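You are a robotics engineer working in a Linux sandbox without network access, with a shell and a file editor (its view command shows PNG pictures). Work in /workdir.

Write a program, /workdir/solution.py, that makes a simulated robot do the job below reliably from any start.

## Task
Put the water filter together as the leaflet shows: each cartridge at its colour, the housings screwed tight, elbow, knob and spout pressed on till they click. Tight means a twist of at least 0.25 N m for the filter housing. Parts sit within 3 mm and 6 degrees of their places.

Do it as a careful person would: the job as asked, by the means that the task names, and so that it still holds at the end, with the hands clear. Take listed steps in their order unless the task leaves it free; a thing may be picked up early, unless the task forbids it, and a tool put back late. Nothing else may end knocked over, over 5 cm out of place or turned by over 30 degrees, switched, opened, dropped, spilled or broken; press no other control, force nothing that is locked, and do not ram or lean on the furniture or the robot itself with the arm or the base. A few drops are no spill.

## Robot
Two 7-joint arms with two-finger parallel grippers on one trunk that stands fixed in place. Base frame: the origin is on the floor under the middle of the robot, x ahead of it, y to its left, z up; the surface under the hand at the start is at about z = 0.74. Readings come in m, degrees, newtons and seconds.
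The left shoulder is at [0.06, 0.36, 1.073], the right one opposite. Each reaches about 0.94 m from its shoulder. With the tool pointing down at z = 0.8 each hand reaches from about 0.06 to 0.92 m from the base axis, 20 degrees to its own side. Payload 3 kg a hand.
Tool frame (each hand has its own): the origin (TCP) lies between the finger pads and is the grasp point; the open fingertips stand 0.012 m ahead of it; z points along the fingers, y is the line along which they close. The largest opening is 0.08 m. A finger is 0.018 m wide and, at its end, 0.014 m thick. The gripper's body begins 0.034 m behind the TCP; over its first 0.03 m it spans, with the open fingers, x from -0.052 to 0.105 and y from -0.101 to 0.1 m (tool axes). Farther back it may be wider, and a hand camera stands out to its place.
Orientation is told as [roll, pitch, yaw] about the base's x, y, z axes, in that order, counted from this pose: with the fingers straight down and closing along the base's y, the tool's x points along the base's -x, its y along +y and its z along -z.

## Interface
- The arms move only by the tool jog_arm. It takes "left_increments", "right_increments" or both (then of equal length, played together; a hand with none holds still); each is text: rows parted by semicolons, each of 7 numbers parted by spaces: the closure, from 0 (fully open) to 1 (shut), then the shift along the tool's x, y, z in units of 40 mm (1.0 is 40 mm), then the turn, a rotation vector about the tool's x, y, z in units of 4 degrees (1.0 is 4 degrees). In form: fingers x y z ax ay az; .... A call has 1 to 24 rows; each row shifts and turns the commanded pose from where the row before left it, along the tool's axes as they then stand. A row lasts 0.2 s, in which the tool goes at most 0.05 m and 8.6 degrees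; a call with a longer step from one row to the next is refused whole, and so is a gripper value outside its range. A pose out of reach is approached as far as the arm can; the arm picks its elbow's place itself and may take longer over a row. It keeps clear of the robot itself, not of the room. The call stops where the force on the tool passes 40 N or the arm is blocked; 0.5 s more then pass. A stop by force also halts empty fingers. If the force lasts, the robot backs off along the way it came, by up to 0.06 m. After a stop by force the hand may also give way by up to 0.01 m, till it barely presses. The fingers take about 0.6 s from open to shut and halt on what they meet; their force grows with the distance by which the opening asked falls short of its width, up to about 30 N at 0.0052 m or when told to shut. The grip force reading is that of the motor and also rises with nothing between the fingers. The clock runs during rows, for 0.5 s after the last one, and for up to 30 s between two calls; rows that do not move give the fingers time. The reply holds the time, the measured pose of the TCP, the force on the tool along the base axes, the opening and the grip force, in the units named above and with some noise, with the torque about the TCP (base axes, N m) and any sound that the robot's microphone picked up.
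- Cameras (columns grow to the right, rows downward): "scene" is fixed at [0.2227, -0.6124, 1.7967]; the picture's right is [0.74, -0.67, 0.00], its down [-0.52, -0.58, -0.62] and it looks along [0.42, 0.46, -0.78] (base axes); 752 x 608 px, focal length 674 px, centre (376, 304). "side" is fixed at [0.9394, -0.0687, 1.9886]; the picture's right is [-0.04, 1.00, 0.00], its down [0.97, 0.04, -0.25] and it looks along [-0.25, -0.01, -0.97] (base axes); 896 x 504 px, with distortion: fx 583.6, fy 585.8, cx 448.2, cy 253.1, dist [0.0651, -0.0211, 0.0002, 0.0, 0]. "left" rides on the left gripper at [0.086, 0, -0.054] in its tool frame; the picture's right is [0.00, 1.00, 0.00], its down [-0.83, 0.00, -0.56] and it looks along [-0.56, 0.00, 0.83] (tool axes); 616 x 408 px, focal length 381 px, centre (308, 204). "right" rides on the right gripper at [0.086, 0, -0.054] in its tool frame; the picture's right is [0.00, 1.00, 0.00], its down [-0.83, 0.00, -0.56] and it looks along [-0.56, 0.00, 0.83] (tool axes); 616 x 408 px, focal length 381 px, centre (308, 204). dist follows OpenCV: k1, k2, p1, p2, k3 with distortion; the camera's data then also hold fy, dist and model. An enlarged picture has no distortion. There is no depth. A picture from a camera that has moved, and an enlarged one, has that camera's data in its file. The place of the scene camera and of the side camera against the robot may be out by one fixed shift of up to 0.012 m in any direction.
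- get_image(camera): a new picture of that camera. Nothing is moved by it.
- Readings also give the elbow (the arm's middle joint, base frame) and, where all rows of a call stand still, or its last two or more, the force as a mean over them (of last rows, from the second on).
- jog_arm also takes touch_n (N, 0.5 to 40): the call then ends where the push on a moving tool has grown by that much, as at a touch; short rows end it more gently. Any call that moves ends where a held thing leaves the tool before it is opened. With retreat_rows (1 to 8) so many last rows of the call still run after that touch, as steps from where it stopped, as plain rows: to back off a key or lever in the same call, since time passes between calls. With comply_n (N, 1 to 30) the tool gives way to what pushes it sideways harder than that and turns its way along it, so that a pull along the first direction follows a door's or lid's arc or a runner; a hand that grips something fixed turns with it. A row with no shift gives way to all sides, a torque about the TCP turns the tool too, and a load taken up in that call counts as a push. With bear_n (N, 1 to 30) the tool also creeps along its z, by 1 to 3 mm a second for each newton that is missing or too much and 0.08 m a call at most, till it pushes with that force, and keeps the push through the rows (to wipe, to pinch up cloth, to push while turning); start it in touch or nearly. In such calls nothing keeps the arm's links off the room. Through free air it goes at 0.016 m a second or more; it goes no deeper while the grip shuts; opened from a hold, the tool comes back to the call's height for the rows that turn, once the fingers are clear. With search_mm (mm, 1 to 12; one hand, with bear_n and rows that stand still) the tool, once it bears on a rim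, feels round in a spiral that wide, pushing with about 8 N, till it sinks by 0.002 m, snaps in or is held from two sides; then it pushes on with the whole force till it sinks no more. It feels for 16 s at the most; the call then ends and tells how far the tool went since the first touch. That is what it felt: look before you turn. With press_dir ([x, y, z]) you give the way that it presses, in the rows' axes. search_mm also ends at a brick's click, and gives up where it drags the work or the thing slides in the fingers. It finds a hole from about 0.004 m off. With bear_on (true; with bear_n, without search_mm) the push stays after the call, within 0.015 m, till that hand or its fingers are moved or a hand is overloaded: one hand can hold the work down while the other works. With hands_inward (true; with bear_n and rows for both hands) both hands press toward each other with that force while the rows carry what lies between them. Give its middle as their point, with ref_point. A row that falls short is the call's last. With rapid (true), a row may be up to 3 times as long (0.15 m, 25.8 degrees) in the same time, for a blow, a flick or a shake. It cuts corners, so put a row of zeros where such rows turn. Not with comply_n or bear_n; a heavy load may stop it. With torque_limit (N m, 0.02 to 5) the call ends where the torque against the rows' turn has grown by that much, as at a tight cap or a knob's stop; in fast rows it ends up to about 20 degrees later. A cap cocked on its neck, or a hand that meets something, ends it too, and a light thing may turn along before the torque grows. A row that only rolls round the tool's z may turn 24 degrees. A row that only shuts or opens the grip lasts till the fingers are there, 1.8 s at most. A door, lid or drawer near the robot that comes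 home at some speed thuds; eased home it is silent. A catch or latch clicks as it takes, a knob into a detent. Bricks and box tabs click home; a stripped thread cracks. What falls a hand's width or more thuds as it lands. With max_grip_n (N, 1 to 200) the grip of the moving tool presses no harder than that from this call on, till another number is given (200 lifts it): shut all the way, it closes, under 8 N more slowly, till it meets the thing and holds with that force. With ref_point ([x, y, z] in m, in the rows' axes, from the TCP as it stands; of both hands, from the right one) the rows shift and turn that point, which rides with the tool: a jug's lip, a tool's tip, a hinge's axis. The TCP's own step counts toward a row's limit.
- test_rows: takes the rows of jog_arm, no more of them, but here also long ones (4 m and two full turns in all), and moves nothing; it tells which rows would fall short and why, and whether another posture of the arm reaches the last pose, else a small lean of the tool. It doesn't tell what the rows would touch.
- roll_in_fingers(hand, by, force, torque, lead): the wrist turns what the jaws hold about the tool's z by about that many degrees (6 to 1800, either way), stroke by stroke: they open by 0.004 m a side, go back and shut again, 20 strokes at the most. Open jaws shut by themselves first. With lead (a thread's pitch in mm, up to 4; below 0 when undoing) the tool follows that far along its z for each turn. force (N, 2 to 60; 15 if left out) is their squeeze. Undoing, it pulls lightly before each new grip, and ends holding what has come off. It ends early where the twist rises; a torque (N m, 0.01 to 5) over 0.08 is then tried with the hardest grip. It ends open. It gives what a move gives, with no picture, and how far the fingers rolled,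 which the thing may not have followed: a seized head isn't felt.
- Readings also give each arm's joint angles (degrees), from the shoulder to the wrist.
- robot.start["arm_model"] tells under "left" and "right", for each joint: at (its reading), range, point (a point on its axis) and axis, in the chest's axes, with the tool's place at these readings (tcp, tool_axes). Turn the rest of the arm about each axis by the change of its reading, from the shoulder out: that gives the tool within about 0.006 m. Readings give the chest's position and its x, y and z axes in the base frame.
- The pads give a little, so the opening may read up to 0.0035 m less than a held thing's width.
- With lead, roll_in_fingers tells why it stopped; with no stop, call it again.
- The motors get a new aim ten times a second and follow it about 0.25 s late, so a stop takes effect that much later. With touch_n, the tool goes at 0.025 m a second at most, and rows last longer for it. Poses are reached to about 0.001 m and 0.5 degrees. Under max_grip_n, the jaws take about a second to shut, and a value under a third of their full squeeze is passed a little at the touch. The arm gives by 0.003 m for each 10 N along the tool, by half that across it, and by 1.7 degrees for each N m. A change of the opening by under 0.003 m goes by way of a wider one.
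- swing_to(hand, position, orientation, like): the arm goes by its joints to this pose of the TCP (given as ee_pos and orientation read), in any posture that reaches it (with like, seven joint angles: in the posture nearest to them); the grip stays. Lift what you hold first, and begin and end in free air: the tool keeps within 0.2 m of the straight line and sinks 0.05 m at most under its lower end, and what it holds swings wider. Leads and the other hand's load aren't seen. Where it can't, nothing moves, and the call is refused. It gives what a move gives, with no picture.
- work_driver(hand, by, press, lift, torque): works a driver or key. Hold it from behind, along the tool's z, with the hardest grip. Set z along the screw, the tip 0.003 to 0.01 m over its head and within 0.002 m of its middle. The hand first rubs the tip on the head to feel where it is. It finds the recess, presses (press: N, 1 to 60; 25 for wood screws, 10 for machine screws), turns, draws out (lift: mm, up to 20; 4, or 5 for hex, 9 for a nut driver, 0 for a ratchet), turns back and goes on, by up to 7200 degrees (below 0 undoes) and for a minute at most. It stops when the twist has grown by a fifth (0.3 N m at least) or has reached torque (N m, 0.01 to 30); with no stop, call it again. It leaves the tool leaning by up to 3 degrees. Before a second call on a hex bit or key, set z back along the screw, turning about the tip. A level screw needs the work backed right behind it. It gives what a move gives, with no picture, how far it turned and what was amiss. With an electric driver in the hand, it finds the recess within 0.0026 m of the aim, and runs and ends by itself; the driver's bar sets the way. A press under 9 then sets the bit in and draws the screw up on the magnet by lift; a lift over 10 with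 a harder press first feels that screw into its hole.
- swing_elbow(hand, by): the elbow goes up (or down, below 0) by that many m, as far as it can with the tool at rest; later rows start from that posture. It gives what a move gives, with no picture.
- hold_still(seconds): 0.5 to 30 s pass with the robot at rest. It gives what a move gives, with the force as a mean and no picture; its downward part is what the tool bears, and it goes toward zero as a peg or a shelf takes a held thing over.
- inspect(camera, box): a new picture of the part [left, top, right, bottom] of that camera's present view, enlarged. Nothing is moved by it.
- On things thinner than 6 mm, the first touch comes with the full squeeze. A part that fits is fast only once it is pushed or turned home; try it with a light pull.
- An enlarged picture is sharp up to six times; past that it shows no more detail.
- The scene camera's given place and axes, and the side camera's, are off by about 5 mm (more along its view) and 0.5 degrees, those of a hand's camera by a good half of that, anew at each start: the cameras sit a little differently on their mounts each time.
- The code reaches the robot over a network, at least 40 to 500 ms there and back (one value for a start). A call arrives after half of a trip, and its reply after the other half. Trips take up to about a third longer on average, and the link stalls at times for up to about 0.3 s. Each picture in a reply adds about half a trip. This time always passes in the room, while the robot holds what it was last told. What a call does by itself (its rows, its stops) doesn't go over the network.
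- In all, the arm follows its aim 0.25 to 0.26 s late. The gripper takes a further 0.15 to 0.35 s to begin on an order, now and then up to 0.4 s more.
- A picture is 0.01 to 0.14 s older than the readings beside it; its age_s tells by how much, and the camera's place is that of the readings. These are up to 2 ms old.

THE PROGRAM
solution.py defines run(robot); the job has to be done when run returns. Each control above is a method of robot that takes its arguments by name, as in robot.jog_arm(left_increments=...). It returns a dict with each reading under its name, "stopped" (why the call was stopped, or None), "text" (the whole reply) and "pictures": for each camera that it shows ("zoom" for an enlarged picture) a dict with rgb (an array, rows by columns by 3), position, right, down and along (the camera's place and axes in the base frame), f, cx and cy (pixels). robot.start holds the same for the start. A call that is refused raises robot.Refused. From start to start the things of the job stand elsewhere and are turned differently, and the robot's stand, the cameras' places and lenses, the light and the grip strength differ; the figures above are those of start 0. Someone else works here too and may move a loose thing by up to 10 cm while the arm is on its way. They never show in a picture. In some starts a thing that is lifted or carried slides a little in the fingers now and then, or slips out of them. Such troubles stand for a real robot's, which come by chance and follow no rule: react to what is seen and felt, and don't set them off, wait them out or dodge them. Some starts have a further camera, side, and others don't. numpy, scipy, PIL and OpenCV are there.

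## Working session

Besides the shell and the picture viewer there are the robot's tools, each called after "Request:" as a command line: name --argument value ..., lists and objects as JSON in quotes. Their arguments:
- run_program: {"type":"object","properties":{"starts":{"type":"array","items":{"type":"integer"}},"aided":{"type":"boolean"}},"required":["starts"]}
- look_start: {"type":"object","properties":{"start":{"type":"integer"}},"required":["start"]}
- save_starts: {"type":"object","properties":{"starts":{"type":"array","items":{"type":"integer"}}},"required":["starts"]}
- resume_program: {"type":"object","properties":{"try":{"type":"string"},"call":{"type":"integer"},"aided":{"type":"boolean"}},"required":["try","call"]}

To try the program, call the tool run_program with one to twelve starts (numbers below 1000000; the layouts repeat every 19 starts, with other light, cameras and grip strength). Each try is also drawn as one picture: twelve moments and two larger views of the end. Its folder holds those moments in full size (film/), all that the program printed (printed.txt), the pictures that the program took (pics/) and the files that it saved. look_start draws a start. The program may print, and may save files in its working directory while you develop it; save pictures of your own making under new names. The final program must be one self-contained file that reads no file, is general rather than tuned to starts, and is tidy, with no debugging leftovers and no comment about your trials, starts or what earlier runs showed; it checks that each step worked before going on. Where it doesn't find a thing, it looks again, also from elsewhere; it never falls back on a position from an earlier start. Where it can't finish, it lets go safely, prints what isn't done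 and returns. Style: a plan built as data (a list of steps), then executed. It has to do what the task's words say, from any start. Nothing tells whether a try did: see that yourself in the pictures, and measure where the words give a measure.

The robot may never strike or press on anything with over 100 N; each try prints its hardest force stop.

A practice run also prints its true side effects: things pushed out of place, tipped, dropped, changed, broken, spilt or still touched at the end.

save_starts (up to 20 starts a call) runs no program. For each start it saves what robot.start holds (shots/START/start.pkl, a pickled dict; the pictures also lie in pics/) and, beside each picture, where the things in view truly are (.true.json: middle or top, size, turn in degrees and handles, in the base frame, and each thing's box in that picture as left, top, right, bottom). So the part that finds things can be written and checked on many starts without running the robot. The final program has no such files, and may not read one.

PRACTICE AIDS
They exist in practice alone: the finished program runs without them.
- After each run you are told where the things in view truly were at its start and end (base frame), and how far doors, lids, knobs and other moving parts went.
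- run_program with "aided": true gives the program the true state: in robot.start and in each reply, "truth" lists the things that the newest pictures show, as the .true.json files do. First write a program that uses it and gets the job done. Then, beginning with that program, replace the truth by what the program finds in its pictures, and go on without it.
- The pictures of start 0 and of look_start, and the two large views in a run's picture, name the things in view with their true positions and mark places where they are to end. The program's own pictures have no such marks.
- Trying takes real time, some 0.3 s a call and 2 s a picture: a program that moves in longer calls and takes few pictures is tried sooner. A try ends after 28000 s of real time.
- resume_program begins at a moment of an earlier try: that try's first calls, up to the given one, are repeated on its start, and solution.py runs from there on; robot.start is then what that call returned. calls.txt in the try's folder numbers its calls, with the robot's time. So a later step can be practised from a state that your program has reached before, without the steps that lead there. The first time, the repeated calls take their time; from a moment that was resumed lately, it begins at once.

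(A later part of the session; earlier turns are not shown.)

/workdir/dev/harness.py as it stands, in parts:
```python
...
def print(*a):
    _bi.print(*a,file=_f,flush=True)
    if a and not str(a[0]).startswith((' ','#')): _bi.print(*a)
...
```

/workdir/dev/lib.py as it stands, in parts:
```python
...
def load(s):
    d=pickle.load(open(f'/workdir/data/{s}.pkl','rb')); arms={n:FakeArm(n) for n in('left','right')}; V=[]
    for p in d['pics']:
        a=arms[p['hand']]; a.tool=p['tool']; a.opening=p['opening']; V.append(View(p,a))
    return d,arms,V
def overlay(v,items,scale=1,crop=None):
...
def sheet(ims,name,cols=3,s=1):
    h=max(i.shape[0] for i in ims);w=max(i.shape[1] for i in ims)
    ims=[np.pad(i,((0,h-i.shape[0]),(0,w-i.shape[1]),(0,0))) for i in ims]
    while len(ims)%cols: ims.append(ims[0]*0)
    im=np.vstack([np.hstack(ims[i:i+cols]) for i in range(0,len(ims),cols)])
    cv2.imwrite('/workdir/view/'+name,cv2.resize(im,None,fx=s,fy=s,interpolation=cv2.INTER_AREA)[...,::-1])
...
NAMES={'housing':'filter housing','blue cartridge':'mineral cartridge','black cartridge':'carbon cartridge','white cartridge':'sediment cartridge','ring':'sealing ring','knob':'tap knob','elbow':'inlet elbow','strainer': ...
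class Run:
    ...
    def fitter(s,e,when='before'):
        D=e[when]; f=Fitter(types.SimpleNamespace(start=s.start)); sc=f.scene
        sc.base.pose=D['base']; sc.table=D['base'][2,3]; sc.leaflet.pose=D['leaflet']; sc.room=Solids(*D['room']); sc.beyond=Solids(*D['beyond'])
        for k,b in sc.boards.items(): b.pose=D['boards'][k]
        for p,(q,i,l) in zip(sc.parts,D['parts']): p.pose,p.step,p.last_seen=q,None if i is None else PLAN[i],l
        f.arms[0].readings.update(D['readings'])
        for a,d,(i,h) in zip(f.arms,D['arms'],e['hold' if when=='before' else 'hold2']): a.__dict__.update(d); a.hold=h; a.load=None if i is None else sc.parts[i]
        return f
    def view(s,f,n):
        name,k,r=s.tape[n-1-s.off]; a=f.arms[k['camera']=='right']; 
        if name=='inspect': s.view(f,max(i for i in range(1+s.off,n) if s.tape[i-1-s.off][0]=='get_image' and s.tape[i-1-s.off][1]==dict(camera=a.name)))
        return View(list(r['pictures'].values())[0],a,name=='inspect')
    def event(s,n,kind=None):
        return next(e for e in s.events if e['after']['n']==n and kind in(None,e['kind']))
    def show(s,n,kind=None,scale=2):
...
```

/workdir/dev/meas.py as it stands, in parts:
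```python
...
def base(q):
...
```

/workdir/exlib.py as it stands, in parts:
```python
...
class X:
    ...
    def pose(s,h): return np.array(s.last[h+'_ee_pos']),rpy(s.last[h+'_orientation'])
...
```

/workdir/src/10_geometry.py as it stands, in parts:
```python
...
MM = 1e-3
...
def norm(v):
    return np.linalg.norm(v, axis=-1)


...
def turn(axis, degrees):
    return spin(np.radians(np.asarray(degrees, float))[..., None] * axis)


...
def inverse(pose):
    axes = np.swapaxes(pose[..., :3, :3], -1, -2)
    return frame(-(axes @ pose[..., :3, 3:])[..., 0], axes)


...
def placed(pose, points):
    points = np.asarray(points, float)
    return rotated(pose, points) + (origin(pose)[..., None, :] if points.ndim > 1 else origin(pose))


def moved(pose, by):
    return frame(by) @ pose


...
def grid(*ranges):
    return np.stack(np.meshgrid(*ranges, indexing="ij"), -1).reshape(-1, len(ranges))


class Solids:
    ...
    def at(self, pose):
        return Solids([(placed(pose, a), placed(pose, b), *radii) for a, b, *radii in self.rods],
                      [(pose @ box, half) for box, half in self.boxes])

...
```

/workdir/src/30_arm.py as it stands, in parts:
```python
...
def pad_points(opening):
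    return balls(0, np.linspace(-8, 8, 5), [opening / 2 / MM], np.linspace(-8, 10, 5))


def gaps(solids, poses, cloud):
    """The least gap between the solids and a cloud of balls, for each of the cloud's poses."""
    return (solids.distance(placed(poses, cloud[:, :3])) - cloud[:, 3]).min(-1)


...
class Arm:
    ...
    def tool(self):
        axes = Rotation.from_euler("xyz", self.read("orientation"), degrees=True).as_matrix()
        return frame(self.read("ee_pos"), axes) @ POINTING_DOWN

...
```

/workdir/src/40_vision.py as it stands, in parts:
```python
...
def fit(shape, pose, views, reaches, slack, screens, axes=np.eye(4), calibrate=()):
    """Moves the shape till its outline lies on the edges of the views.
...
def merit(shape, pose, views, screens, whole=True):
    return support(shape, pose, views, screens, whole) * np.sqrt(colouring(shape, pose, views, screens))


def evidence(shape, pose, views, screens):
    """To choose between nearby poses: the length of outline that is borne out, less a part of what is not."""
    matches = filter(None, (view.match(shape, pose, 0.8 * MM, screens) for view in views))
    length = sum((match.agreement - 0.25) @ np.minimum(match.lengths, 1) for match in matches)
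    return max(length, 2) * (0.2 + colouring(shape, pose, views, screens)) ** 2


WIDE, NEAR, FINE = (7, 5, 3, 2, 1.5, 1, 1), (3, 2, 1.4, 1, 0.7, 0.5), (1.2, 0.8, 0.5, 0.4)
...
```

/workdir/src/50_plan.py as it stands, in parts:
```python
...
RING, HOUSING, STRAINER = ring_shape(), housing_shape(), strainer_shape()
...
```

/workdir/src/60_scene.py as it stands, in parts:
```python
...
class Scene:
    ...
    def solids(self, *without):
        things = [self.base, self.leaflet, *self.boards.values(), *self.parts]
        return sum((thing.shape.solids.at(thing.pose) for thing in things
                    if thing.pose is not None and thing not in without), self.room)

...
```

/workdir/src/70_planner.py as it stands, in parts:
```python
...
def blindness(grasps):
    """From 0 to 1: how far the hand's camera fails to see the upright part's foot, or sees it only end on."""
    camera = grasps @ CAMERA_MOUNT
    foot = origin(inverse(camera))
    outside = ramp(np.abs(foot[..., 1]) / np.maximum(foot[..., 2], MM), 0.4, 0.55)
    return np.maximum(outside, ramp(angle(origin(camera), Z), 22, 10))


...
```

View /workdir/runs/023_start26/film.png

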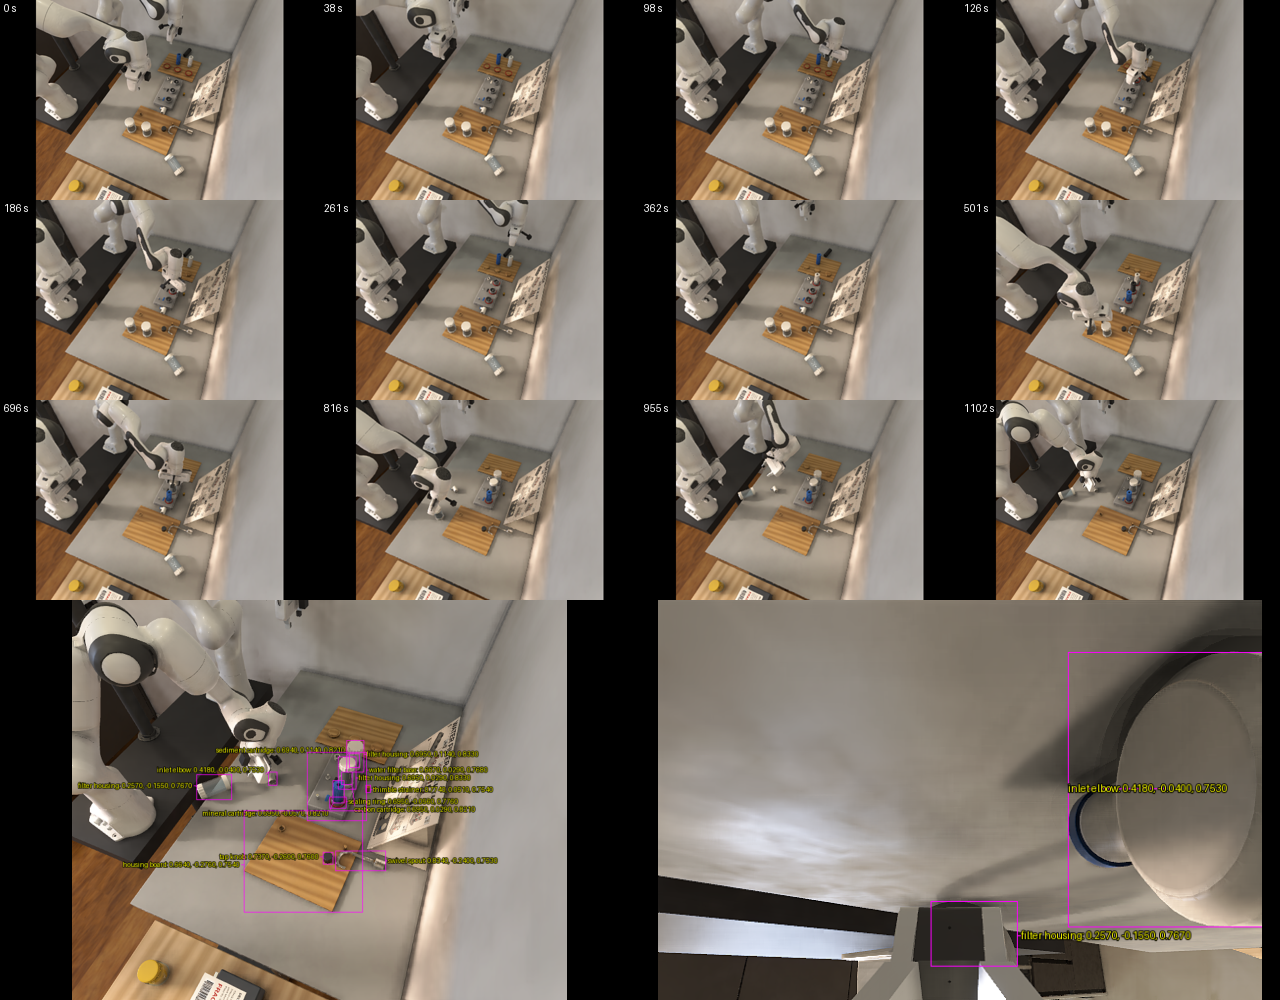

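```bash
cd /workdir && dev/ln 023_start26 517 570 170; dev/sm 023_start26 3 5 | head -40
```

```text
# watch housing [425.6 -278. 740.4] err [-0.3 0.1 0.2] tilt 0.1/0 hd 120/4.0
 518 t821 r (3,0.15) [439.4 -275.4 878. ] [0.3,-19.8,-169.9] F [0.02,-0.09,0.34] M [-0.04,0.02,0.01] w 0.0679 
 519 t822 r (1,0.15) {touch_n: 8} [429.2 -276.9 850.3] [-0.2,-20.0,-169.7] F [0.3,-0.8,0.1] M [-0.02,0.0,0.0] w 0.0679 
 520 t823 r (1,0.15) {touch_n: 8} [428.7 -276.7 845.2] [-0.2,-20.0,-169.7] F [0.0,0.3,-0.3] M [0.01,0.0,0.02] w 0.0679 
 521 t824 r (1,0.15) {touch_n: 8} [426.7 -277.3 841. ] [0.4,-19.9,-170.4] F [0.6,0.3,0.2] M [0.01,-0.01,0.0] w 0.0679 
 522 t826 r (1,1.00) {max_grip_n: 200} [426.3 -277.7 840.6] [0.4,-19.9,-170.4] F [0.04,-0.14,0.24] M [-0.02,0.04,0.02] w 0.0553 
 523 t828 r (3,1.00) {touch_n: 15} [426.4 -277.8 870. ] [0.4,-19.9,-170.4] F [0.3,-0.4,-1.0] M [0.02,-0.03,0.03] w 0.0553 
 524 t829 r (5,1.00) [426.3 -279.1 995.6] [0.4,-20.0,-170.4] F [-0.4,0.5,-0.5] M [0.03,0.04,-0.01] w 0.0477 [heard: thud]
 525 t831 swing r [435.5 -274.9 998.2] [0.4,-20.0,-170.1] F [0.5,0.6,-0.2] M [-0.02,0.06,0.01] w 0.0001 [stopped (right hand): the held thing left the tool
housing scre..ue cartridge: the housing slipped out
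 526 t832 hold_ r {seconds: 1} [435. -275.4 998.7] [0.4,-19.9,-170.1] F [0.1,-0.06,-0.09] M [0.03,0.02,0.01] w 0.0001 
 527 t834 r (1,0.84) [435. -275.4 998.7] [0.4,-19.9,-170.1] F [-0.21,-0.1,0.11] M [0.02,-0.02,-0.01] w 0.0119 
 528 t835 r (4,0.84) [448.9 -272.6 1041.9] [0.4,-19.9,-170.1] F [-0.2,0.1,-0.8] M [0.0,0.04,-0.03] w 0.0119 
 529 t837 r (3,0.00) [448.9 -272.6 1041.6] [0.4,-19.9,-170.1] F [0.24,-0.03,0.06] M [0.01,-0.01,0.03] w 0.08 
 530 t842 swing r [353.4 -330. 1017.5] [0.0,4.9,33.7] F [0.8,-0.9,-0.1] M [0.0,0.01,0.03] w 0.08 
 532 t845 swing r [353. -220.7 1017.9] [0.1,4.6,-33.6] F [-0.5,-0.7,1.2] M [-0.01,0.02,-0.01] w 0.08 
 534 t848 swing r [441. -268.7 1031.1] [0.1,27.5,44.8] F [0.5,-0.2,0.4] M [0.01,0.0,0.0] w 0.08 
# LEG housing [374.2 -331.3 768.6] tilt 89 -> [420. -160. 740.5] right p1 a-75 t25 r40/-0 c6.3 f200 swNone
 536 t854 swing r [363.4 -308.1 960.6] [16.9,-16.5,41.8] F [-0.1,0.6,0.7] M [-0.02,-0.01,-0.01] w 0.08 
 539 t855 r (1,0.00) [376.2 -305.6 973.6] [15.8,-17.7,42.6] F [-0.8,0.7,-0.2] M [0.01,0.02,0.02] w 0.08 
 540 t857 swing r [369.2 -364.7 930.4] [20.1,-14.0,38.0] F [0.0,0.7,0.2] M [0.04,0.0,0.01] w 0.08 
 541 t860 r (12,0.00) [363.6 -363.1 812.1] [20.7,-13.5,37.9] F [-0.02,0.27,-0.08] M [0.0,0.02,0.04] w 0.08 
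# watch housing [413.5 -294.2 768.4] err [-0.7 -0. 0.6] tilt 89.9/90 hd -137/-47.0
 543 t864 r (3,0.16) [362.1 -362. 807.3] [20.9,-13.5,37.9] F [0.27,-0.08,0.04] M [0.01,-0.01,0.0] w 0.0669 
 544 t866 r (1,0.16) {touch_n: 8} [361.6 -348.8 781.2] [20.7,-14.0,37.9] F [0.3,-0.4,0.1] M [0.03,-0.04,0.03] w 0.0669 
 545 t866 r (1,0.16) {touch_n: 8} [362.1 -347.3 776. ] [20.7,-14.0,37.9] F [0.2,-0.5,0.1] M [0.0,-0.01,-0.01] w 0.0669 
 546 t867 r (1,0.16) {touch_n: 8} [361.2 -345.1 771.4] [20.7,-14.0,38.4] F [0.0,0.3,0.6] M [0.04,0.03,-0.02] w 0.0669 
 547 t869 r (1,1.00) {max_grip_n: 200} [361.2 -344.6 771.7] [20.7,-14.1,38.4] F [-0.01,-0.05,-0.09] M [-0.02,0.01,0.0] w 0.0552 
 548 t871 r (3,1.00) {touch_n: 15} [360.3 -344.5 801.5] [20.7,-14.1,38.5] F [0.0,0.6,-0.8] M [-0.03,0.03,-0.01] w 0.0552 
 549 t874 r (6,1.00) [361. -345.3 974.5] [20.5,-14.1,38.1] F [-0.3,-0.1,0.2] M [0.03,-0.02,-0.02] w 0.0 [heard: thud,r6 the held thing left the tool
housing scre..ue cartridge: the housing slipped out
 550 t875 hold_ r {seconds: 1} [361. -345.3 974.5] [20.5,-14.1,38.1] F [-0.26,0.07,-0.03] M [0.03,0.01,-0.02] w 0.0 
 551 t877 r (1,0.85) [361. -345.3 974.5] [20.5,-14.1,38.1] F [0.12,-0.05,0.1] M [0.01,0.01,0.02] w 0.012 
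 552 t878 r (4,0.85) [362.7 -363.8 1015.2] [20.5,-14.2,38.1] F [0.4,0.2,-0.6] M [0.01,0.0,-0.03] w 0.012 
 553 t880 r (3,0.00) [362.7 -363.9 1015.7] [20.5,-14.2,38.1] F [-0.1,-0.18,-0.17] M [-0.04,0.0,0.0] w 0.0793 
 554 t882 swing r [289. -389.1 1063.1] [0.0,8.2,33.8] F [-0.5,-0.4,-0.4] M [0.0,0.01,-0.01] w 0.0793 
 556 t885 swing r [288.7 -274.9 1062.8] [0.0,8.3,-33.9] F [-1.0,-0.2,0.2] M [0.0,0.02,0.02] w 0.0793 
 558 t888 swing r [380.4 -325.5 1030.8] [0.1,27.5,45.1] F [-0.7,0.9,-0.6] M [0.02,-0.01,-0.01] w 0.0793 
# LEG housing [316.7 -85.5 768.6] tilt 90 -> home right p0 a30 t60 r50/150 c2.6 f150 swNone
 560 t894 swing r [326. 18.3 919.5] [-0.4,59.6,49.4] F [-0.2,0.8,0.0] M [0.0,0.02,0.0] w 0.0793 
 563 t895 swing r [371.6 -20.7 919.8] [-0.1,59.6,49.4] F [-0.2,0.5,0.4] M [0.03,-0.01,0.0] w 0.0793 
 564 t898 r (13,0.00) [371.3 -21.2 791.4] [-0.3,59.6,49.4] F [-0.12,0.3,0.04] M [-0.01,-0.02,-0.02] w 0.0793 
# watch housing [281.4 -127.1 768.5] err [59.7 68.4 1.6] tilt 89.9/91 hd 49/-44.0
 566 t903 r (3,0.15) [369.3 -25.6 790.1] [0.2,60.0,49.3] F [0.02,-0.25,-0.25] M [0.01,-0.01,0.0] w 0.0677 
 567 t904 r (1,0.15) {touch_n: 8} [354.1 -45.2 775. ] [0.2,60.0,49.3] F [-0.8,0.5,-0.7] M [0.01,0.0,0.0] w 0.0677 
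 568 t905 r (1,0.15) {touch_n: 8} [350.1 -47.7 773.3] [-0.3,59.6,48.9] F [0.7,-0.3,1.0] M [-0.02,0.0,0.01] w 0.0677 
 569 t906 r (1,0.15) {touch_n: 8} [346. -51.9 769.1] [0.1,59.8,48.8] F [-0.2,0.0,0.9] M [0.0,-0.03,0.04] w 0.0677 
 570 t908 r (1,1.00) {max_grip_n: 200} [346.3 -52.2 769.1] [0.0,59.8,48.9] F [0.0,-0.08,-0.16] M [-0.02,-0.02,0.01] w 0.0 
housing scre..ue cartridge: the fingers closed to 0.000 m on the housing
147 STEP 3 white c at its colour at call 147 real 460s cpu 72s
147 LEG white c [730.9 358.3 796. ] tilt 0 -> home left p0 a0 t0 r180/160 c0.0 f340 swNone
153 watch white c [731.8 358.3 748.5] err [0.7 0.3 1. ] tilt 0.0/0
160 w 0.0 [r4 the held thing left the tool
160 white cartri..t its colour: the white c slipped out
170 LEG white c [728.2 364.1 796. ] tilt 0 -> home left p0 a0 t0 r80/160 c0.0 f80 swNone
176 watch white c [728.7 363.7 748.5] err [-0.3 -0.3 1. ] tilt 0.0/0
185 load white c dtool [0.3 -0.4 -0.5] [0.1 -0.2 -0. ] sup 0.78 err [1. -0.5 1.2] tilt 0.2/0
188 load white c dtool [-0.1 -0.1 -0.1] [0.1 -0.4 0. ] sup 0.79 err [1.4 -0.7 1.3] tilt 0.3/0
201 watch white c [694.6 113.8 774.5] err [0.5 -0.2 1. ] tilt 0.1/0
201 carried white c (array([0.9,0.1,34.1]),True)
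201 STEP 4 black c at its colour at call 201 real 575s cpu 84s
201 LEG black c [668.4 506.8 756.1] tilt 91 -> [460. 80. 740.5] left p1 a-75 t16 r-103/-60 c5.5 f120 swNone
207 watch black c [658.4 459.8 757.9] err [-0.4 0.2 -0. ] tilt 89.9/90
213 w 0.0 [r3 the held thing left the tool
213 black cartri..t its colour: the black c slipped out
225 LEG black c [674. 504.1 756.1] tilt 90 -> [460. 80. 740.5] left p0 a-90 t0 r-101/-140 c6.3 f40 swNone
231 watch black c [664.8 458.5 757.6] err [-0. 1.1 0.7] tilt 89.9/90
240 load black c dtool [-0.5 0.2 0.4] [0. 0.7 -0.3] sup 0.75 err [-2. -2.6 0.1] tilt 0.8/4
250 watch black c [463.1 82.8 740.4] err [-1. -0.2 0.9] tilt 0.1/0
250 carried black c None
250 LEG black c [463. 82.8 787.9] tilt 0 -> home left p0 a-10 t10 r-30/-30 c0.0 f40 swNone
256 watch black c [463.3 83. 740.4] err [-0.8 0.1 0.9] tilt 0.0/0
265 load black c dtool [-0.1 -0.5 -0. ] [0.2 -0.2 0.2] sup 0.80 err [-0.1 0. 0.3] tilt 0.3/0
268 load black c dtool [0.2 0. -0. ] [-0. 0.1 -0. ] sup 0.89 err [-0.5 -0.1 0.3] tilt 0.3/0
282 watch black c [694. 28.7 774.5] err [-1. 0.8 1. ] tilt 0.0/0
282 carried black c (array([0.9,0. ,34. ]),True)
```

```bash
cd /workdir && cat src/30_arm.py | sed -n 95,215p
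```

```text
    def forearm_gap(self, joints, solids):
        points = self.forward(joints)[1]
        shares = np.array([0, 0.2, 0.4, 0.7])[:, None]
        centres = points[:, None, 5] * (1 - shares) + points[:, None, 3] * shares
        return (solids.distance(centres, 0.2) - [0.085, 0.09, 0.08, 0.07]).min(1)

    def strain(self, joints):
        """Grows for postures near a limit, a stretched elbow or a straight wrist."""
        degrees = np.degrees(joints)
        room = np.degrees(np.minimum(joints - self.limits[:, 0], self.limits[:, 1] - joints))
        return ((np.clip(1 - room / 18, 0, 1) ** 2).sum(1) + np.clip(1 - degrees[:, 5] / 25, 0, 1.5)
                + (degrees[:, 4] / 70) ** 2 + (degrees[:, 2] / 60) ** 2)


class Arm:
    """One arm: its readings, what it holds, and the calls that move it."""

    def __init__(self, robot, name, readings):
        self.robot, self.name, self.readings = robot, name, readings
        self.linkage = Linkage(robot.start["arm_model"][name], np.array(robot.start["chest position"]))
        self.side = np.sign(self.linkage.shoulder[1])
        self.home = frame(self.linkage.shoulder + [0.29, 0.04 * self.side, 0.05]) @ POINTING_DOWN
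        self.closure = 0.0
        self.mount, self.lens, self.grey = CAMERA_MOUNT, np.eye(4), None
        self.load, self.hold, self.heard = None, np.eye(4), ""

    def read(self, what):
        return np.array(self.readings[f"{self.name}_{what}"], float)

    @property
    def tool(self):
        axes = Rotation.from_euler("xyz", self.read("orientation"), degrees=True).as_matrix()
        return frame(self.read("ee_pos"), axes) @ POINTING_DOWN

    @property
    def opening(self):
        return float(self.read("grip_width"))

    @property
    def joints(self):
        return np.radians(self.read("joint angles"))

    def cloud(self, droop=0.7):
        """Balls that fill the hand and its load, in the tool's frame.  What juts far out may droop."""
        hand = np.vstack([PALM, finger_balls(max(self.opening, (1 - self.closure) * FULL_OPENING))])
        if not self.load:
            return hand
        skin = placed(self.hold, self.load.shape.skin[:, :3])
        jut = np.maximum(norm(rotated(self.tool, skin)[:, :2]) - 0.07, 0)
        return np.vstack([hand, np.column_stack([skin, droop * jut])])

    def rows(self, poses):
        """The jog rows, as text, that lead from where the tool is through the poses."""
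        steps = inverse(np.array([self.tool, *poses[:-1]])) @ np.array(poses)
        numbers = np.column_stack([np.full(len(steps), self.closure),
                                   origin(steps) / 0.04, np.degrees(turn_vector(steps)) / 4])
        return {f"{self.name}_increments": "; ".join(" ".join(f"{v:.5f}" for v in row) for row in numbers)}

    def play(self, poses, rest=0, **options):
        """Goes through the poses, one a row, and rests for some rows.  Returns why it stopped short, if it did."""
        poses = list(poses) + [poses[-1]] * rest
        for first in range(0, len(poses), 24):
            batch = poses[first:first + 24]
            reply = self.robot.jog_arm(**self.rows(batch), **options)
            self.readings.update(reply)
            self.heard += reply.get("heard") or ""
            shift, swivel = apart(self.tool, batch[-1])
            if reply["stopped"] or shift > 0.012 or swivel > 6:
                return reply["stopped"] or "fell short"
        return None

    def line(self, poses, stride=0.047, twist=8.2):
        """The way from where the tool is through the poses, cut into rows."""
        way = [self.tool]
        for pose in np.reshape(poses, (-1, 4, 4)):
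            shift, swivel = apart(way[-1], pose)
            count = int(np.ceil(max(shift / stride, swivel / twist, 1)))
            way += list(blend(way[-1], pose, np.arange(1, count + 1) / count))
        return way[1:]

    def go(self, poses, stride=0.047, rest=0, **options):
        return self.play(self.line(poses, stride), rest, **options)

    def shift(self, by, stride=0.012, rest=0, **options):
        return self.go(moved(self.tool, by), stride, rest, **options)

    def steer(self, goal, way, point=np.zeros(3), **options):
        """Goes along the way to the goal in short steps, each of which mends part of a riding point's offset."""
        count = int(np.ceil(max(abs(dot(placed(goal, point) - placed(self.tool, point), way)) / 0.0056, 1)))
        for left in range(count, 0, -1):
            now = placed(self.tool, point)
            error = placed(goal, point) - now
            ahead = dot(error, way) * way
            gain = np.interp(norm(error - ahead), [0.5 * MM, 2 * MM], [0.5, 0.85])
            level = about(now, spin(gain * turn_vector(goal @ inverse(self.tool)))) @ self.tool
            stopped = self.go(moved(level, ahead / left + gain * (error - ahead)), **options)
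            if stopped:
                return stopped
        return None

    def grip(self, opening, **options):
        self.closure = float(np.clip(1 - opening / FULL_OPENING, 0, 1))
        return self.play([self.tool], **options)

    def wait(self, seconds=0.5):
        self.readings.update(self.robot.hold_still(seconds=seconds))

    def swing(self, goal, joints, splits=2):
        """Goes to the goal by the joints; in halves, if the robot finds the way too wide."""
        orientation = Rotation.from_matrix((goal @ POINTING_DOWN)[:3, :3]).as_euler("xyz", degrees=True)
        try:
            self.readings.update(self.robot.swing_to(hand=self.name, position=origin(goal).tolist(),
                                                     orientation=orientation.tolist(), like=np.degrees(joints).tolist()))
        except self.robot.Refused:
            if not splits:
                raise
            halfway = (self.joints + joints) / 2
            return (self.swing(self.linkage.forward(halfway)[0], halfway, splits - 1)
                    or self.swing(goal, joints, splits - 1))
        return self.readings["stopped"]
```

```bash
cd /workdir/dev && export OMP_NUM_THREADS=1; python - <<'EOF'
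from lib import *
R=Run('023_start26')
e=R.event(559,'look_for_lost'); f=R.fitter(e,'after')
part=[p for p in f.scene.parts if p.shape is HOUSING and not p.step][0]
ims=[]
for n in (555,557,559,561,562,565):
    v=R.view(f,n); ims.append(overlay(v,[(HOUSING,part.pose)]))
    print(n,merit(HOUSING,part.pose,[v],f.scene.solids(part)),merit(HOUSING,part.pose,[v],f.scene.solids(part),False))
sheet(ims,'a.png',3,0.8)
print(f.scene.base.pose[:3,3])
EOF
```

```text
555 0.26234173950236656 0.2946299535949655
557 0.23852554885677213 0.28941099927955016
559 0.36273597437487043 0.4366022091566623
561 0.19936111675887608 0.22214524438846192
562 0.2420713937505305 0.26973669589344823
565 0.2903672062716895 0.3244207425045997
[0.7 0.  0.7]
```

View /workdir/view/a.png

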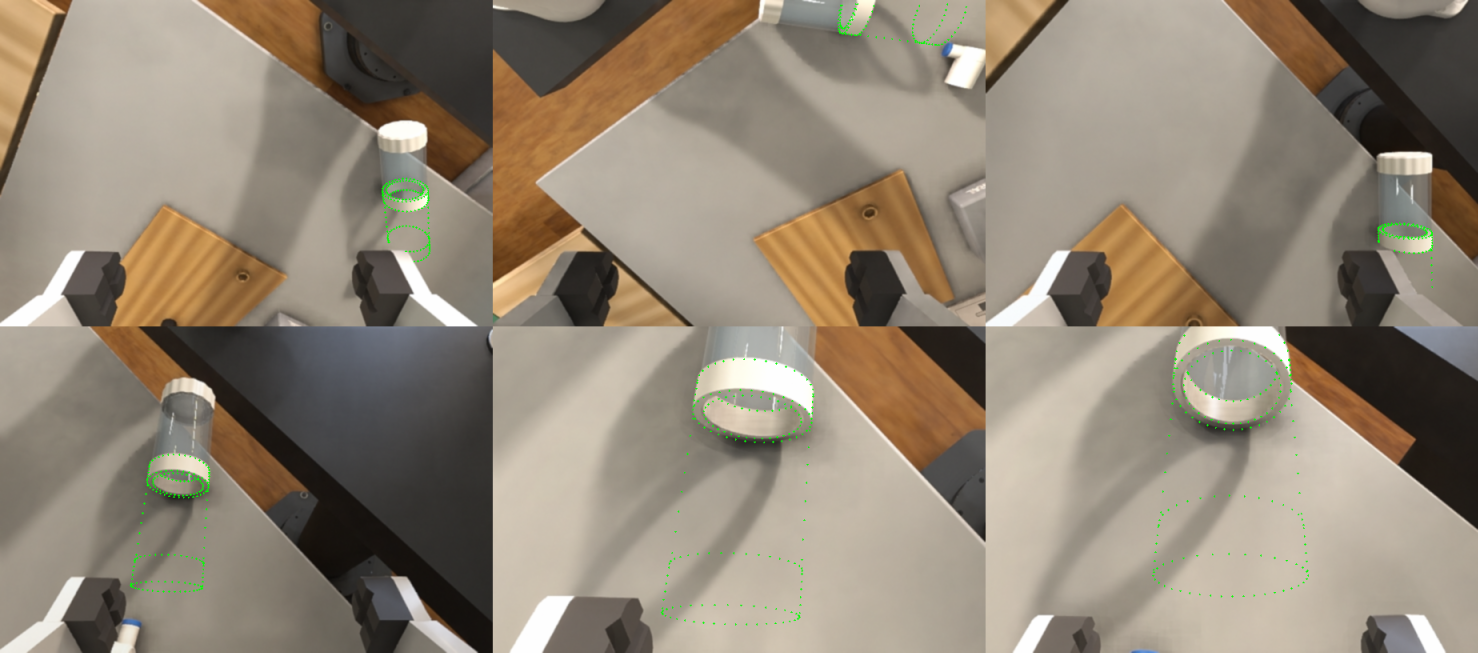

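```bash
cd /workdir && dev/sm 023_start27 10 12; echo; dev/sm 023_start20 9 10; echo; dev/sm 023_start28 11 12
```

```text
542 STEP 10 elbow clicked onto the inlet at call 542 real 1551s cpu 122s
542 LEG elbow [635.5 -34.4 755.5] tilt 77 -> [461.5 52.3 755.2] left p1 a90 t13 r51/180 c18.6 f0 swNone
548 watch elbow [614.3 -44.4 755.1] err [0.2 -0.7 0.1] tilt 89.9/90
548 elbow clicke..to the inlet: the elbow lies otherwise than planned
560 watch elbow [614.4 -44. 755.1] err [0.2 -0.3 0.1] tilt 90.0/90
578 LEG elbow [607.3 -39.4 754.6] tilt 88 -> [481.5 72.3 755.2] right p1 a90 t9 r29/180 c17.4 f0 swNone
584 watch elbow [584.5 -43.1 753.4] err [0.1 -0.4 -1. ] tilt 88.0/90
594 load elbow dtool [0.3 0.4 -1.2] [0. 1.6 0.6] sup 0.65 err [0.9 -0.1 -0.4] tilt 91.6/92
604 watch elbow [482.2 77. 754.8] err [1.7 -0.2 -0.2] tilt 89.9/90
604 carried elbow None
604 LEG elbow [460.7 84.8 752.8] tilt 90 -> seat left p1 a-75 t16 r1/80 c10.5 f180 swNone
611 watch elbow [480.8 77.4 755.1] err [0.3 0.1 0.1] tilt 89.9/90
620 load elbow dtool [-0.8 0.2 -0.5] [-0.3 -1.2 -0.2] sup 0.86 err [-0.4 -0.1 -0.8] tilt 1.4/0
623 load elbow dtool [0.1 -0.4 0.8] [0.1 1.1 0.5] sup 0.87 err [-0.2 -0.3 -0.4] tilt 1.3/1
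637 watch elbow [627.7 228.5 774.2] err [-0.3 0.6 -1.3] tilt 0.0/0
637 carried elbow (array([0.5,0. ,34. ]),np.False_)
637 LEG elbow [619.7 228.6 795.7] tilt 0 -> home left p0 a30 t30 r19/-70 c1.8 f90 swNone
643 watch elbow [628.6 228.1 774.3] err [0.6 0.2 -1.2] tilt 0.0/0
653 load elbow dtool [-0.1 0. -1. ] [-0.2 -0.3 0.3] sup 0.81 err [0.3 0. -0.5] tilt 0.6/1
656 load elbow dtool [0.2 -0. -0.4] [-0. -0.3 -0.2] sup 0.78 err [-0.3 0.1 0.2] tilt 0.3/0
663 w 0.029 [heard: snap,"r1 TOUCH
664 w 0.0415 [heard: pop]
671 watch elbow [628.1 228.3 774.3] err [0.2 -0.7 -1.2] tilt 0.0/0
671 carried elbow (array([0.6,0. ,34.1]),np.True_)
671 STEP 11 knob clicked onto its stem at call 671 real 1880s cpu 166s
671 LEG knob [719.2 -47.4 756.2] tilt 28 -> home right p0 a30 t4 r99/10 c1.2 f0 swNone
678 watch knob [719.1 -53.3 745.9] err [0. -0.9 -1.7] tilt 27.6/29
688 load knob dtool [-6.6 -0.4 3.6] [-0.1 -1.3 0.3] sup 0.67 err [7.2 1. -0.8] tilt 1.1/1
691 load knob dtool [-0. -0.2 0.1] [0. -0.2 -0. ] sup 0.73 err [7.1 0.6 -1.9] tilt 0.3/3
730 load knob dtool [-0.1 0.1 0.2] [0. 0.2 -0. ] sup 0.65 err [7.1 1.2 -2.5] tilt 0.1/2
733 load knob dtool [0. -0.1 -0. ] [0.1 -0. -0.2] sup 0.73 err [7.6 1.1 -1.7] tilt 0.1/2
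772 load knob dtool [-0. 0.1 0.1] [-0. 0.1 0.1] sup 0.67 err [7. 0.3 -2.5] tilt 0.0/1
775 load knob dtool [0.1 -0.1 -0.1] [0. -0. -0.] sup 0.73 err [7.3 -0.1 -1.7] tilt 0.1/1
812 knob clicked..nto its stem: the knob does not go onto its seat
816 load knob dtool [-0. 0.1 0.2] [0.1 0.2 -0.2] sup 0.68 err [-2.1 7.1 -1.8] tilt 0.4/1
829 LEG knob [422.9 -205.7 751.9] tilt 0 -> home right p0 a20 t20 r-160/-0 c1.8 f70 swNone
835 watch knob [422.5 -206.7 740.2] err [0.5 0.3 -0.1] tilt 0.0/0
844 load knob dtool [0.2 0.4 -0.4] [-0.2 0.6 0.5] sup 0.58 err [-0.5 0.4 0. ] tilt 0.6/0
847 load knob dtool [0.1 0.1 -0.2] [0. -0.1 -0.1] sup 0.68 err [-0.9 0.4 -0.1] tilt 0.1/1
854 w 0.0292 [heard: snap,"r2 TOUCH
862 watch knob [628.8 128.6 776.6] err [0.5 0.5 -1.7] tilt 1.7/0
862 carried knob (array([1. ,1.7,36.4]),True)

533 STEP 9 strainer in the inlet at call 533 real 1414s cpu 124s
533 LEG strainer [614.1 -178.8 755.1] tilt 0 -> home right p0 a-20 t20 r-80/119 c1.0 f200 swNone
539 watch strainer [612.6 -178.8 741.1] err [-1.4 0.2 1.1] tilt 0.0/0
548 load strainer dtool [3.2 -0.3 -2.9] [0.2 5.7 0.3] sup 0.66 err [1. -0.5 4.8] tilt 5.9/0
548 strainer in ..in the inlet: the strainer sits awkwardly in the fingers
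551 load strainer dtool [-0.1 -0.1 0.2] [0.1 0. 0.1] sup 0.63 err [1.3 -0.8 4.3] tilt 0.3/5
565 LEG strainer [418.4 22.4 755.1] tilt 0 -> home right p0 a30 t30 r-140/-11 c0.4 f130 swNone
572 watch strainer [418.3 23.2 741.1] err [-0.7 1.2 1.1] tilt 0.0/0
582 load strainer dtool [0.4 -0.3 1.4] [0. 0.6 -0.1] sup 0.77 err [0.7 -0.2 -0.5] tilt 0.4/0
585 load strainer dtool [0.1 0. -0. ] [-0.1 0.2 0.3] sup 0.74 err [0.8 -0.8 -0.2] tilt 0.7/0
599 watch strainer [623.8 76.9 775.1] err [-2.2 -1.1 1.1] tilt 0.0/0
599 carried strainer (array([2.1,0. ,34. ]),True)

629 STEP 11 knob clicked onto its stem at call 629 real 1669s cpu 135s
629 LEG knob [682. -80.6 760. ] tilt 0 -> home right p0 a20 t20 r30/-0 c2.1 f240 swNone
636 watch knob [682.5 -80.8 748.2] err [0.5 -0.8 -0. ] tilt 0.0/0
645 load knob dtool [-1.9 -0.3 1.1] [0.2 -3.8 -0.4] sup 0.69 err [1.5 -0.2 -0.9] tilt 3.9/1
645 knob clicked..nto its stem: the knob sits awkwardly in the fingers
648 load knob dtool [-0.4 -0.2 0.4] [0.1 0.4 -0.3] sup 0.69 err [2.6 -0. -2.2] tilt 0.6/4
662 LEG knob [418.5 77.7 752. ] tilt 0 -> home right p0 a30 t30 r-164/10 c1.8 f220 swNone
669 watch knob [418.2 78.7 740.2] err [0.2 -0.3 -0. ] tilt 0.0/0
678 load knob dtool [0.4 -0.2 -0.3] [-0. -0.4 0.2] sup 0.72 err [-0.1 -0.4 0.1] tilt 0.3/0
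681 load knob dtool [0.3 -0.1 -0.2] [0. -0. -0.] sup 0.73 err [-1.1 -0.9 0.2] tilt 0.3/0
697 w 0.0294 [heard: snap,"r2 TOUCH
705 watch knob [629.2 128.8 777.5] err [0.7 -0.3 -0.8] tilt 2.4/0
705 carried knob (array([0.5,2.4,37.2]),True)
```

```bash
cd /workdir && dev/ln 023_start27 657 668 200; grep -l "heard: pop" runs/02*/log.txt; cd dev; export OMP_NUM_THREADS=1; python - <<'EOF'
from lib import *
R=Run('023_start27'); ims=[R.show(688,'see_load',1),R.show(691,'see_load',1)]
R=Run('023_start20'); ims+=[R.show(548,'see_load',1)]
R=Run('023_start28'); ims+=[R.show(645,'see_load',1)]
sheet(ims,'a.png',2,1.2)
EOF
```

```text
 657 t1110 l (1,1.00) {touch_n: 4} [627. 229.1 838.3] [-0.3,-29.9,-69.7] F [0.5,0.2,-0.7] M [-0.02,-0.02,-0.01] w 0.029 
 658 t1111 l (1,1.00) {touch_n: 4} [627.7 228.9 834.1] [-0.5,-29.6,-70.0] F [-0.1,-0.4,-0.7] M [0.01,-0.02,0.01] w 0.029 
 659 t1112 l (1,1.00) {touch_n: 4} [628.1 229.5 829.8] [-0.5,-29.6,-70.0] F [0.1,0.1,-1.2] M [0.01,-0.01,0.03] w 0.029 
 660 t1113 l (1,1.00) {touch_n: 4} [627.5 230.1 825.5] [-0.5,-29.6,-69.9] F [0.3,-0.7,1.0] M [0.03,-0.02,-0.04] w 0.029 
 661 t1114 l (1,1.00) {touch_n: 4} [628. 229.6 820. ] [-0.5,-29.6,-69.9] F [-0.2,-0.1,-0.3] M [-0.01,0.0,0.01] w 0.029 
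 662 t1115 l (2,1.00) {touch_n: 3} [628. 229.5 813.3] [-0.5,-29.6,-70.0] F [-0.1,-0.1,0.2] M [0.02,-0.03,-0.01] w 0.029 
 663 t1116 l (1,1.00) {touch_n: 4} [627.7 228.8 803.3] [-0.4,-29.7,-70.1] F [-1.3,-1.4,-1.5] M [-0.03,-0.13,-0.01] w 0.029 [heard: snap,"r1 TOUCH
 664 t1118 l (1,0.48) [627.9 229.4 803.6] [-0.2,-29.7,-69.9] F [-0.51,-0.74,-0.3] M [-0.01,-0.01,0.0] w 0.0415 [heard: pop]
 665 t1119 l (4,0.48) [619.9 251.4 843.5] [-0.2,-29.7,-69.9] F [0.3,-0.7,-0.3] M [0.02,-0.04,-0.01] w 0.0415 
 666 t1121 l (3,0.00) [619.9 251.3 843.4] [-0.2,-29.7,-69.9] F [-0.1,-0.22,0.05] M [0.01,0.02,0.01] w 0.08 
 668 t1123 l (3,0.00) [620.5 252.7 907.2] [-0.3,-29.7,-69.8] F [0.2,0.8,0.7] M [-0.04,-0.03,-0.02] w 0.08 
runs/022_start14/log.txt
runs/023_start27/log.txt
```

View /workdir/view/a.png

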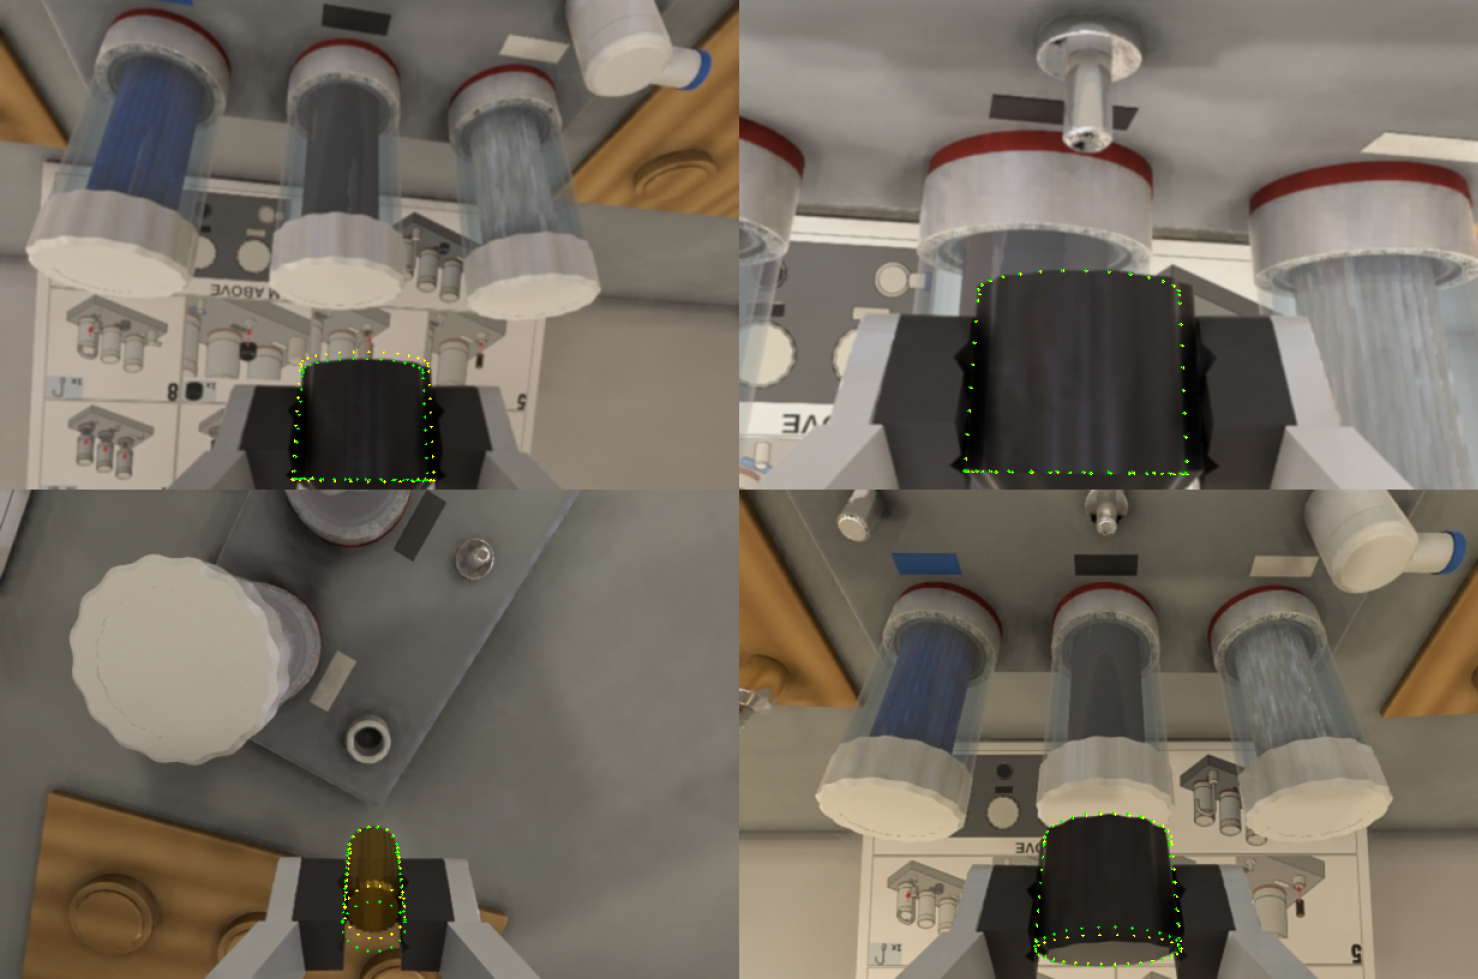

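```bash
cd /workdir && grep -n "heard: pop" runs/022_start14/log.txt | cut -c1-200; dev/sm 022_start14 10 12 | cut -c1-120; cd dev; export OMP_NUM_THREADS=1; python - <<'EOF'
from lib import *
for r in sorted(glob.glob('/workdir/runs/02[23]_*')):
    r=r.split('/')[-1]; R=Run(r); out=[]
    for i,(name,k,rep) in enumerate(R.tape):
        h=rep.get('heard') or ''
        if 'snap' in h or 'pop' in h:
            hand='left' if 'left_increments' in k else 'right'
            nxt=next((t[2]['truth'] for t in R.tape[i+1:] if t[2].get('truth') and t[0] in('inspect','get_image')),[])
            tcp=np.array(rep[hand+'_ee_pos'])
            c=[t for t in nxt if t['name'] in('inlet elbow','tap knob','swivel spout')]
            t=min(c,key=lambda t:norm((tcp-t['centre'])[:2])) if c else None
            out.append(f"{i+1} {h} {k.get('touch_n')} Fz{rep[hand+'_wrist_force'][2]} {t and t['name'][-5:]} {t and t['centre'][2]} t{t and t['tilt']}")
    print(r,' | '.join(out))
EOF
```

```text
880:   711 t1213 jog_a r (1, '1.00')  [626.2  78.7 812.3] [-0.2, -29.7, -8.5] F [0.5, 0.6, 0.6] M [-0.01, 0.03, 0.03] w 0.0294 ['heard: pop']
619 STEP 10 elbow clicked onto the inlet at call 619 real 1973s cpu 127s
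619 LEG elbow [641. -195.8 753. ] tilt 89 -> [469.9 -100.5 758. ] right p1 a90 t5 r76/135 c16.4 f0 swNone
625 watch elbow [628.2 -215.2 754.5] err [-0.2 -0.1 0.3] tilt 88.1/90
634 load elbow dtool [0.1 0.1 -1.2] [0. 0.3 -0.5] sup 0.66 err [-0.2 0.2 1.1] tilt 90.1/91
644 watch elbow [468.1 -102.1 756.4] err [-0.2 -0.2 1.4] tilt 89.2/90
644 carried elbow None
644 LEG elbow [458.8 -81.2 754.4] tilt 89 -> seat left p1 a-75 t16 r-45/80 c10.0 f180 swNone
651 watch elbow [468.1 -101.7 754.9] err [-0.1 0.2 0.2] tilt 89.1/90
660 load elbow dtool [-0.9 -0. -0.2] [-0.6 -0.6 0. ] sup 0.87 err [-0. 0.6 -0.9] tilt 0.6/1
663 load elbow dtool [-0.1 0. 0. ] [-0.3 -0. -0. ] sup 0.85 err [-0.2 0.6 -1.7] tilt 0.2/0
677 watch elbow [627.8 79.2 774.4] err [-1.2 -4. -1.1] tilt 0.0/0
677 carried elbow (array([0.9,0. ,34. ]),np.False_)
677 LEG elbow [619.8 79. 795.9] tilt 0 -> home right p0 a20 t20 r21/-70 c2.0 f-270 sw-91.41105090828955
684 watch elbow [628.5 78.8 774.4] err [-0.5 -5.1 -1.1] tilt 0.0/0
686 w 0.042 [heard: snap,"r1 TOUCH
686 elbow clicke..to the inlet: reaching: r1 TOUCH
698 LEG elbow [621. 83.4 795.8] tilt 0 -> home right p0 a30 t30 r-8/-60 c1.1 f90 sw-51.885453960583504
705 watch elbow [627.6 78.1 774.4] err [0.3 0. -0.1] tilt 0.0/0
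711 w 0.0294 [heard: pop]
713 w 0.0294 [heard: snap,"r2 TOUCH
721 watch elbow [627.4 78. 774.3] err [0.3 0. -0.2] tilt 0.0/0
721 carried elbow (array([0.6,0. ,34. ]),np.True_)
721 STEP 11 knob clicked onto its stem at call 721 real 2224s cpu 151s
721 LEG knob [667.3 -285.1 760.1] tilt 0 -> home right p0 a30 t30 r-170/9 c1.4 f0 swNone
728 watch knob [667.1 -285.8 748.4] err [0.1 0.2 0.1] tilt 0.0/0
737 load knob dtool [0.5 -0. -0.6] [-0. -0.8 0.2] sup 0.71 err [-0.1 -0.8 1.1] tilt 0.7/2
740 load knob dtool [0.3 -0. -0.2] [-0. -0.2 0.1] sup 0.69 err [-0.7 -0.2 0.7] tilt 0.4/3
771 w 0.029 [heard: snap,"r2 TOUCH
779 watch knob [626.9 -21.6 778. ] err [-0.4 0.2 -0.3] tilt 1.6/0
779 carried knob (array([0.8,1.6,37.6]),True)
022_start0 578 snap 4 Fz-2.0 elbow 0.796 t0 | 634 snap 4 Fz-1.1  knob 0.79 t0
022_start13 741 snap 4 Fz-2.1 elbow 0.796 t0 | 780 snap 4 Fz-3.1  knob 0.79 t0 | 837 snap 6 Fz-1.8 spout 0.847 t0
022_start14 686 snap 8 Fz2.3 elbow 0.796 t0 | 711 pop None Fz0.6 elbow 0.796 t0 | 713 snap 6 Fz0.2 elbow 0.796 t0 | 771 snap 4 Fz-0.7  knob 0.79 t0 | 868 snap 6 Fz0.2 spout 0.847 t0
022_start15 676 snap 4 Fz-1.0 elbow 0.796 t0 | 717 snap 4 Fz-1.4  knob 0.79 t0 | 837 snap 6 Fz-2.6 spout 0.847 t0
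022_start3 566 snap 4 Fz-0.6 elbow 0.796 t0 | 607 snap 4 Fz-1.3  knob 0.79 t0 | 665 snap 6 Fz-2.4 spout 0.847 t0
022_start8 
023_start19 567 snap 4 Fz-0.2 elbow 0.796 t0 | 609 snap 4 Fz-2.2  knob 0.79 t0 | 722 snap 6 Fz-1.5 spout 0.847 t0
023_start20 624 snap 4 Fz-0.7 elbow 0.796 t0 | 657 snap 4 Fz-0.8  knob 0.79 t0 | 738 snap 6 Fz-4.2 spout 0.847 t0
023_start24 561 snap 4 Fz-1.7 elbow 0.796 t0 | 596 snap 12 Fz0.5  knob 0.79 t0 | 697 snap 6 Fz3.6 spout 0.847 t0
023_start26 
023_start27 663 snap 4 Fz-1.5 elbow 0.797 t0 | 664 pop None Fz0.1 elbow 0.797 t0 | 854 snap 4 Fz-1.5  knob 0.79 t0 | 888 snap 4 Fz-1.2 spout 0.847 t0
023_start28 621 snap 4 Fz0.2 elbow 0.796 t0 | 697 snap 4 Fz-3.0  knob 0.79 t0 | 730 snap 4 Fz0.0 spout 0.847 t0
```

```bash
cd /workdir/dev; export OMP_NUM_THREADS=1; cat > t_load.py <<'EOF'
from lib import *
out=[]
for r in sys.argv[2:]:
    R=Run(r)
    for e in R.events:
        if e['kind']!='see_load' or not e.get('truth'): continue
        n=e['after']['n']; f=R.fitter(e); arm=next(a for a in f.arms if a.load); shape=arm.load.shape
        if R.tape[n-1-R.off][0] not in('inspect','get_image'): continue
        view=R.view(f,n); screens=f.scene.solids(arm.load); p0=view.tool@arm.hold
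        T=[t for t in e['truth'] if t['name']==NAMES[shape.name]]
        if not T: continue
        t=min(T,key=lambda t:norm(placed(p0,shape.middle)-t['centre']))
        slight = [(0, 0, NEAR[2:], 1.15)] + [(*change, NEAR[1:], 1) for change in grid([-5, -2.5, 0, 2.5], [-5, 0, 5])]
        gross = [(*change, WIDE[1:], 0.7) for change in grid([-7, 0, 7, 15], [-22, -10, 0, 10, 22])]
        O=[]
        for slide, swivel, reaches, trust in slight + gross * int(blindness(inverse(arm.hold)) < 0.6):
            if swivel and shape.glossy and trust == 1: continue
            slack = ((5, 0.4, 5), (1, 10, 2)) if trust < 1 else ((0.7, 0.3, 1.2), (0.6, 0.6 if shape.glossy else 2, 1.5))
            guess = moved(view.tool, -slide * MM * Z) @ turn(Y, swivel) @ arm.hold
            pose = fit(shape, guess, [view], reaches + FINE, slack, screens, view.tool)
            if trust > 1 or gaps(shape.solids.at(pose), view.tool, pad_points(arm.opening)) < 1.5 * MM:
                O.append(dict(trust=trust,E=evidence(shape, pose, [view], screens),pose=pose,slide=slide,swivel=swivel))
        out.append(dict(run=r,n=n,name=shape.name,p0=p0,tool=view.tool,camera=view.camera,truth=t,O=O,zoom=R.tape[n-1-R.off][0]=='inspect'))
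pickle.dump(out,open(sys.argv[1],'wb'))
EOF
A=$(ls ../runs | grep -E "^02[0-3]_" | while read r; do [ -f ../runs/$r/events.pkl ] && echo $r; done); echo $A | wc -w
(timeout 570 python t_load.py /tmp/l1.pkl $(echo "$A" | awk 'NR%2') > /tmp/a.txt 2>&1 &) ; timeout 570 python t_load.py /tmp/l2.pkl $(echo "$A" | awk 'NR%2==0'); sleep 5; cat /tmp/a.txt; ls -la /tmp/l?.pkl
```

```text
30
-rw-r--r-- 1 agent agent 2031305 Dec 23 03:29 /tmp/l2.pkl
```

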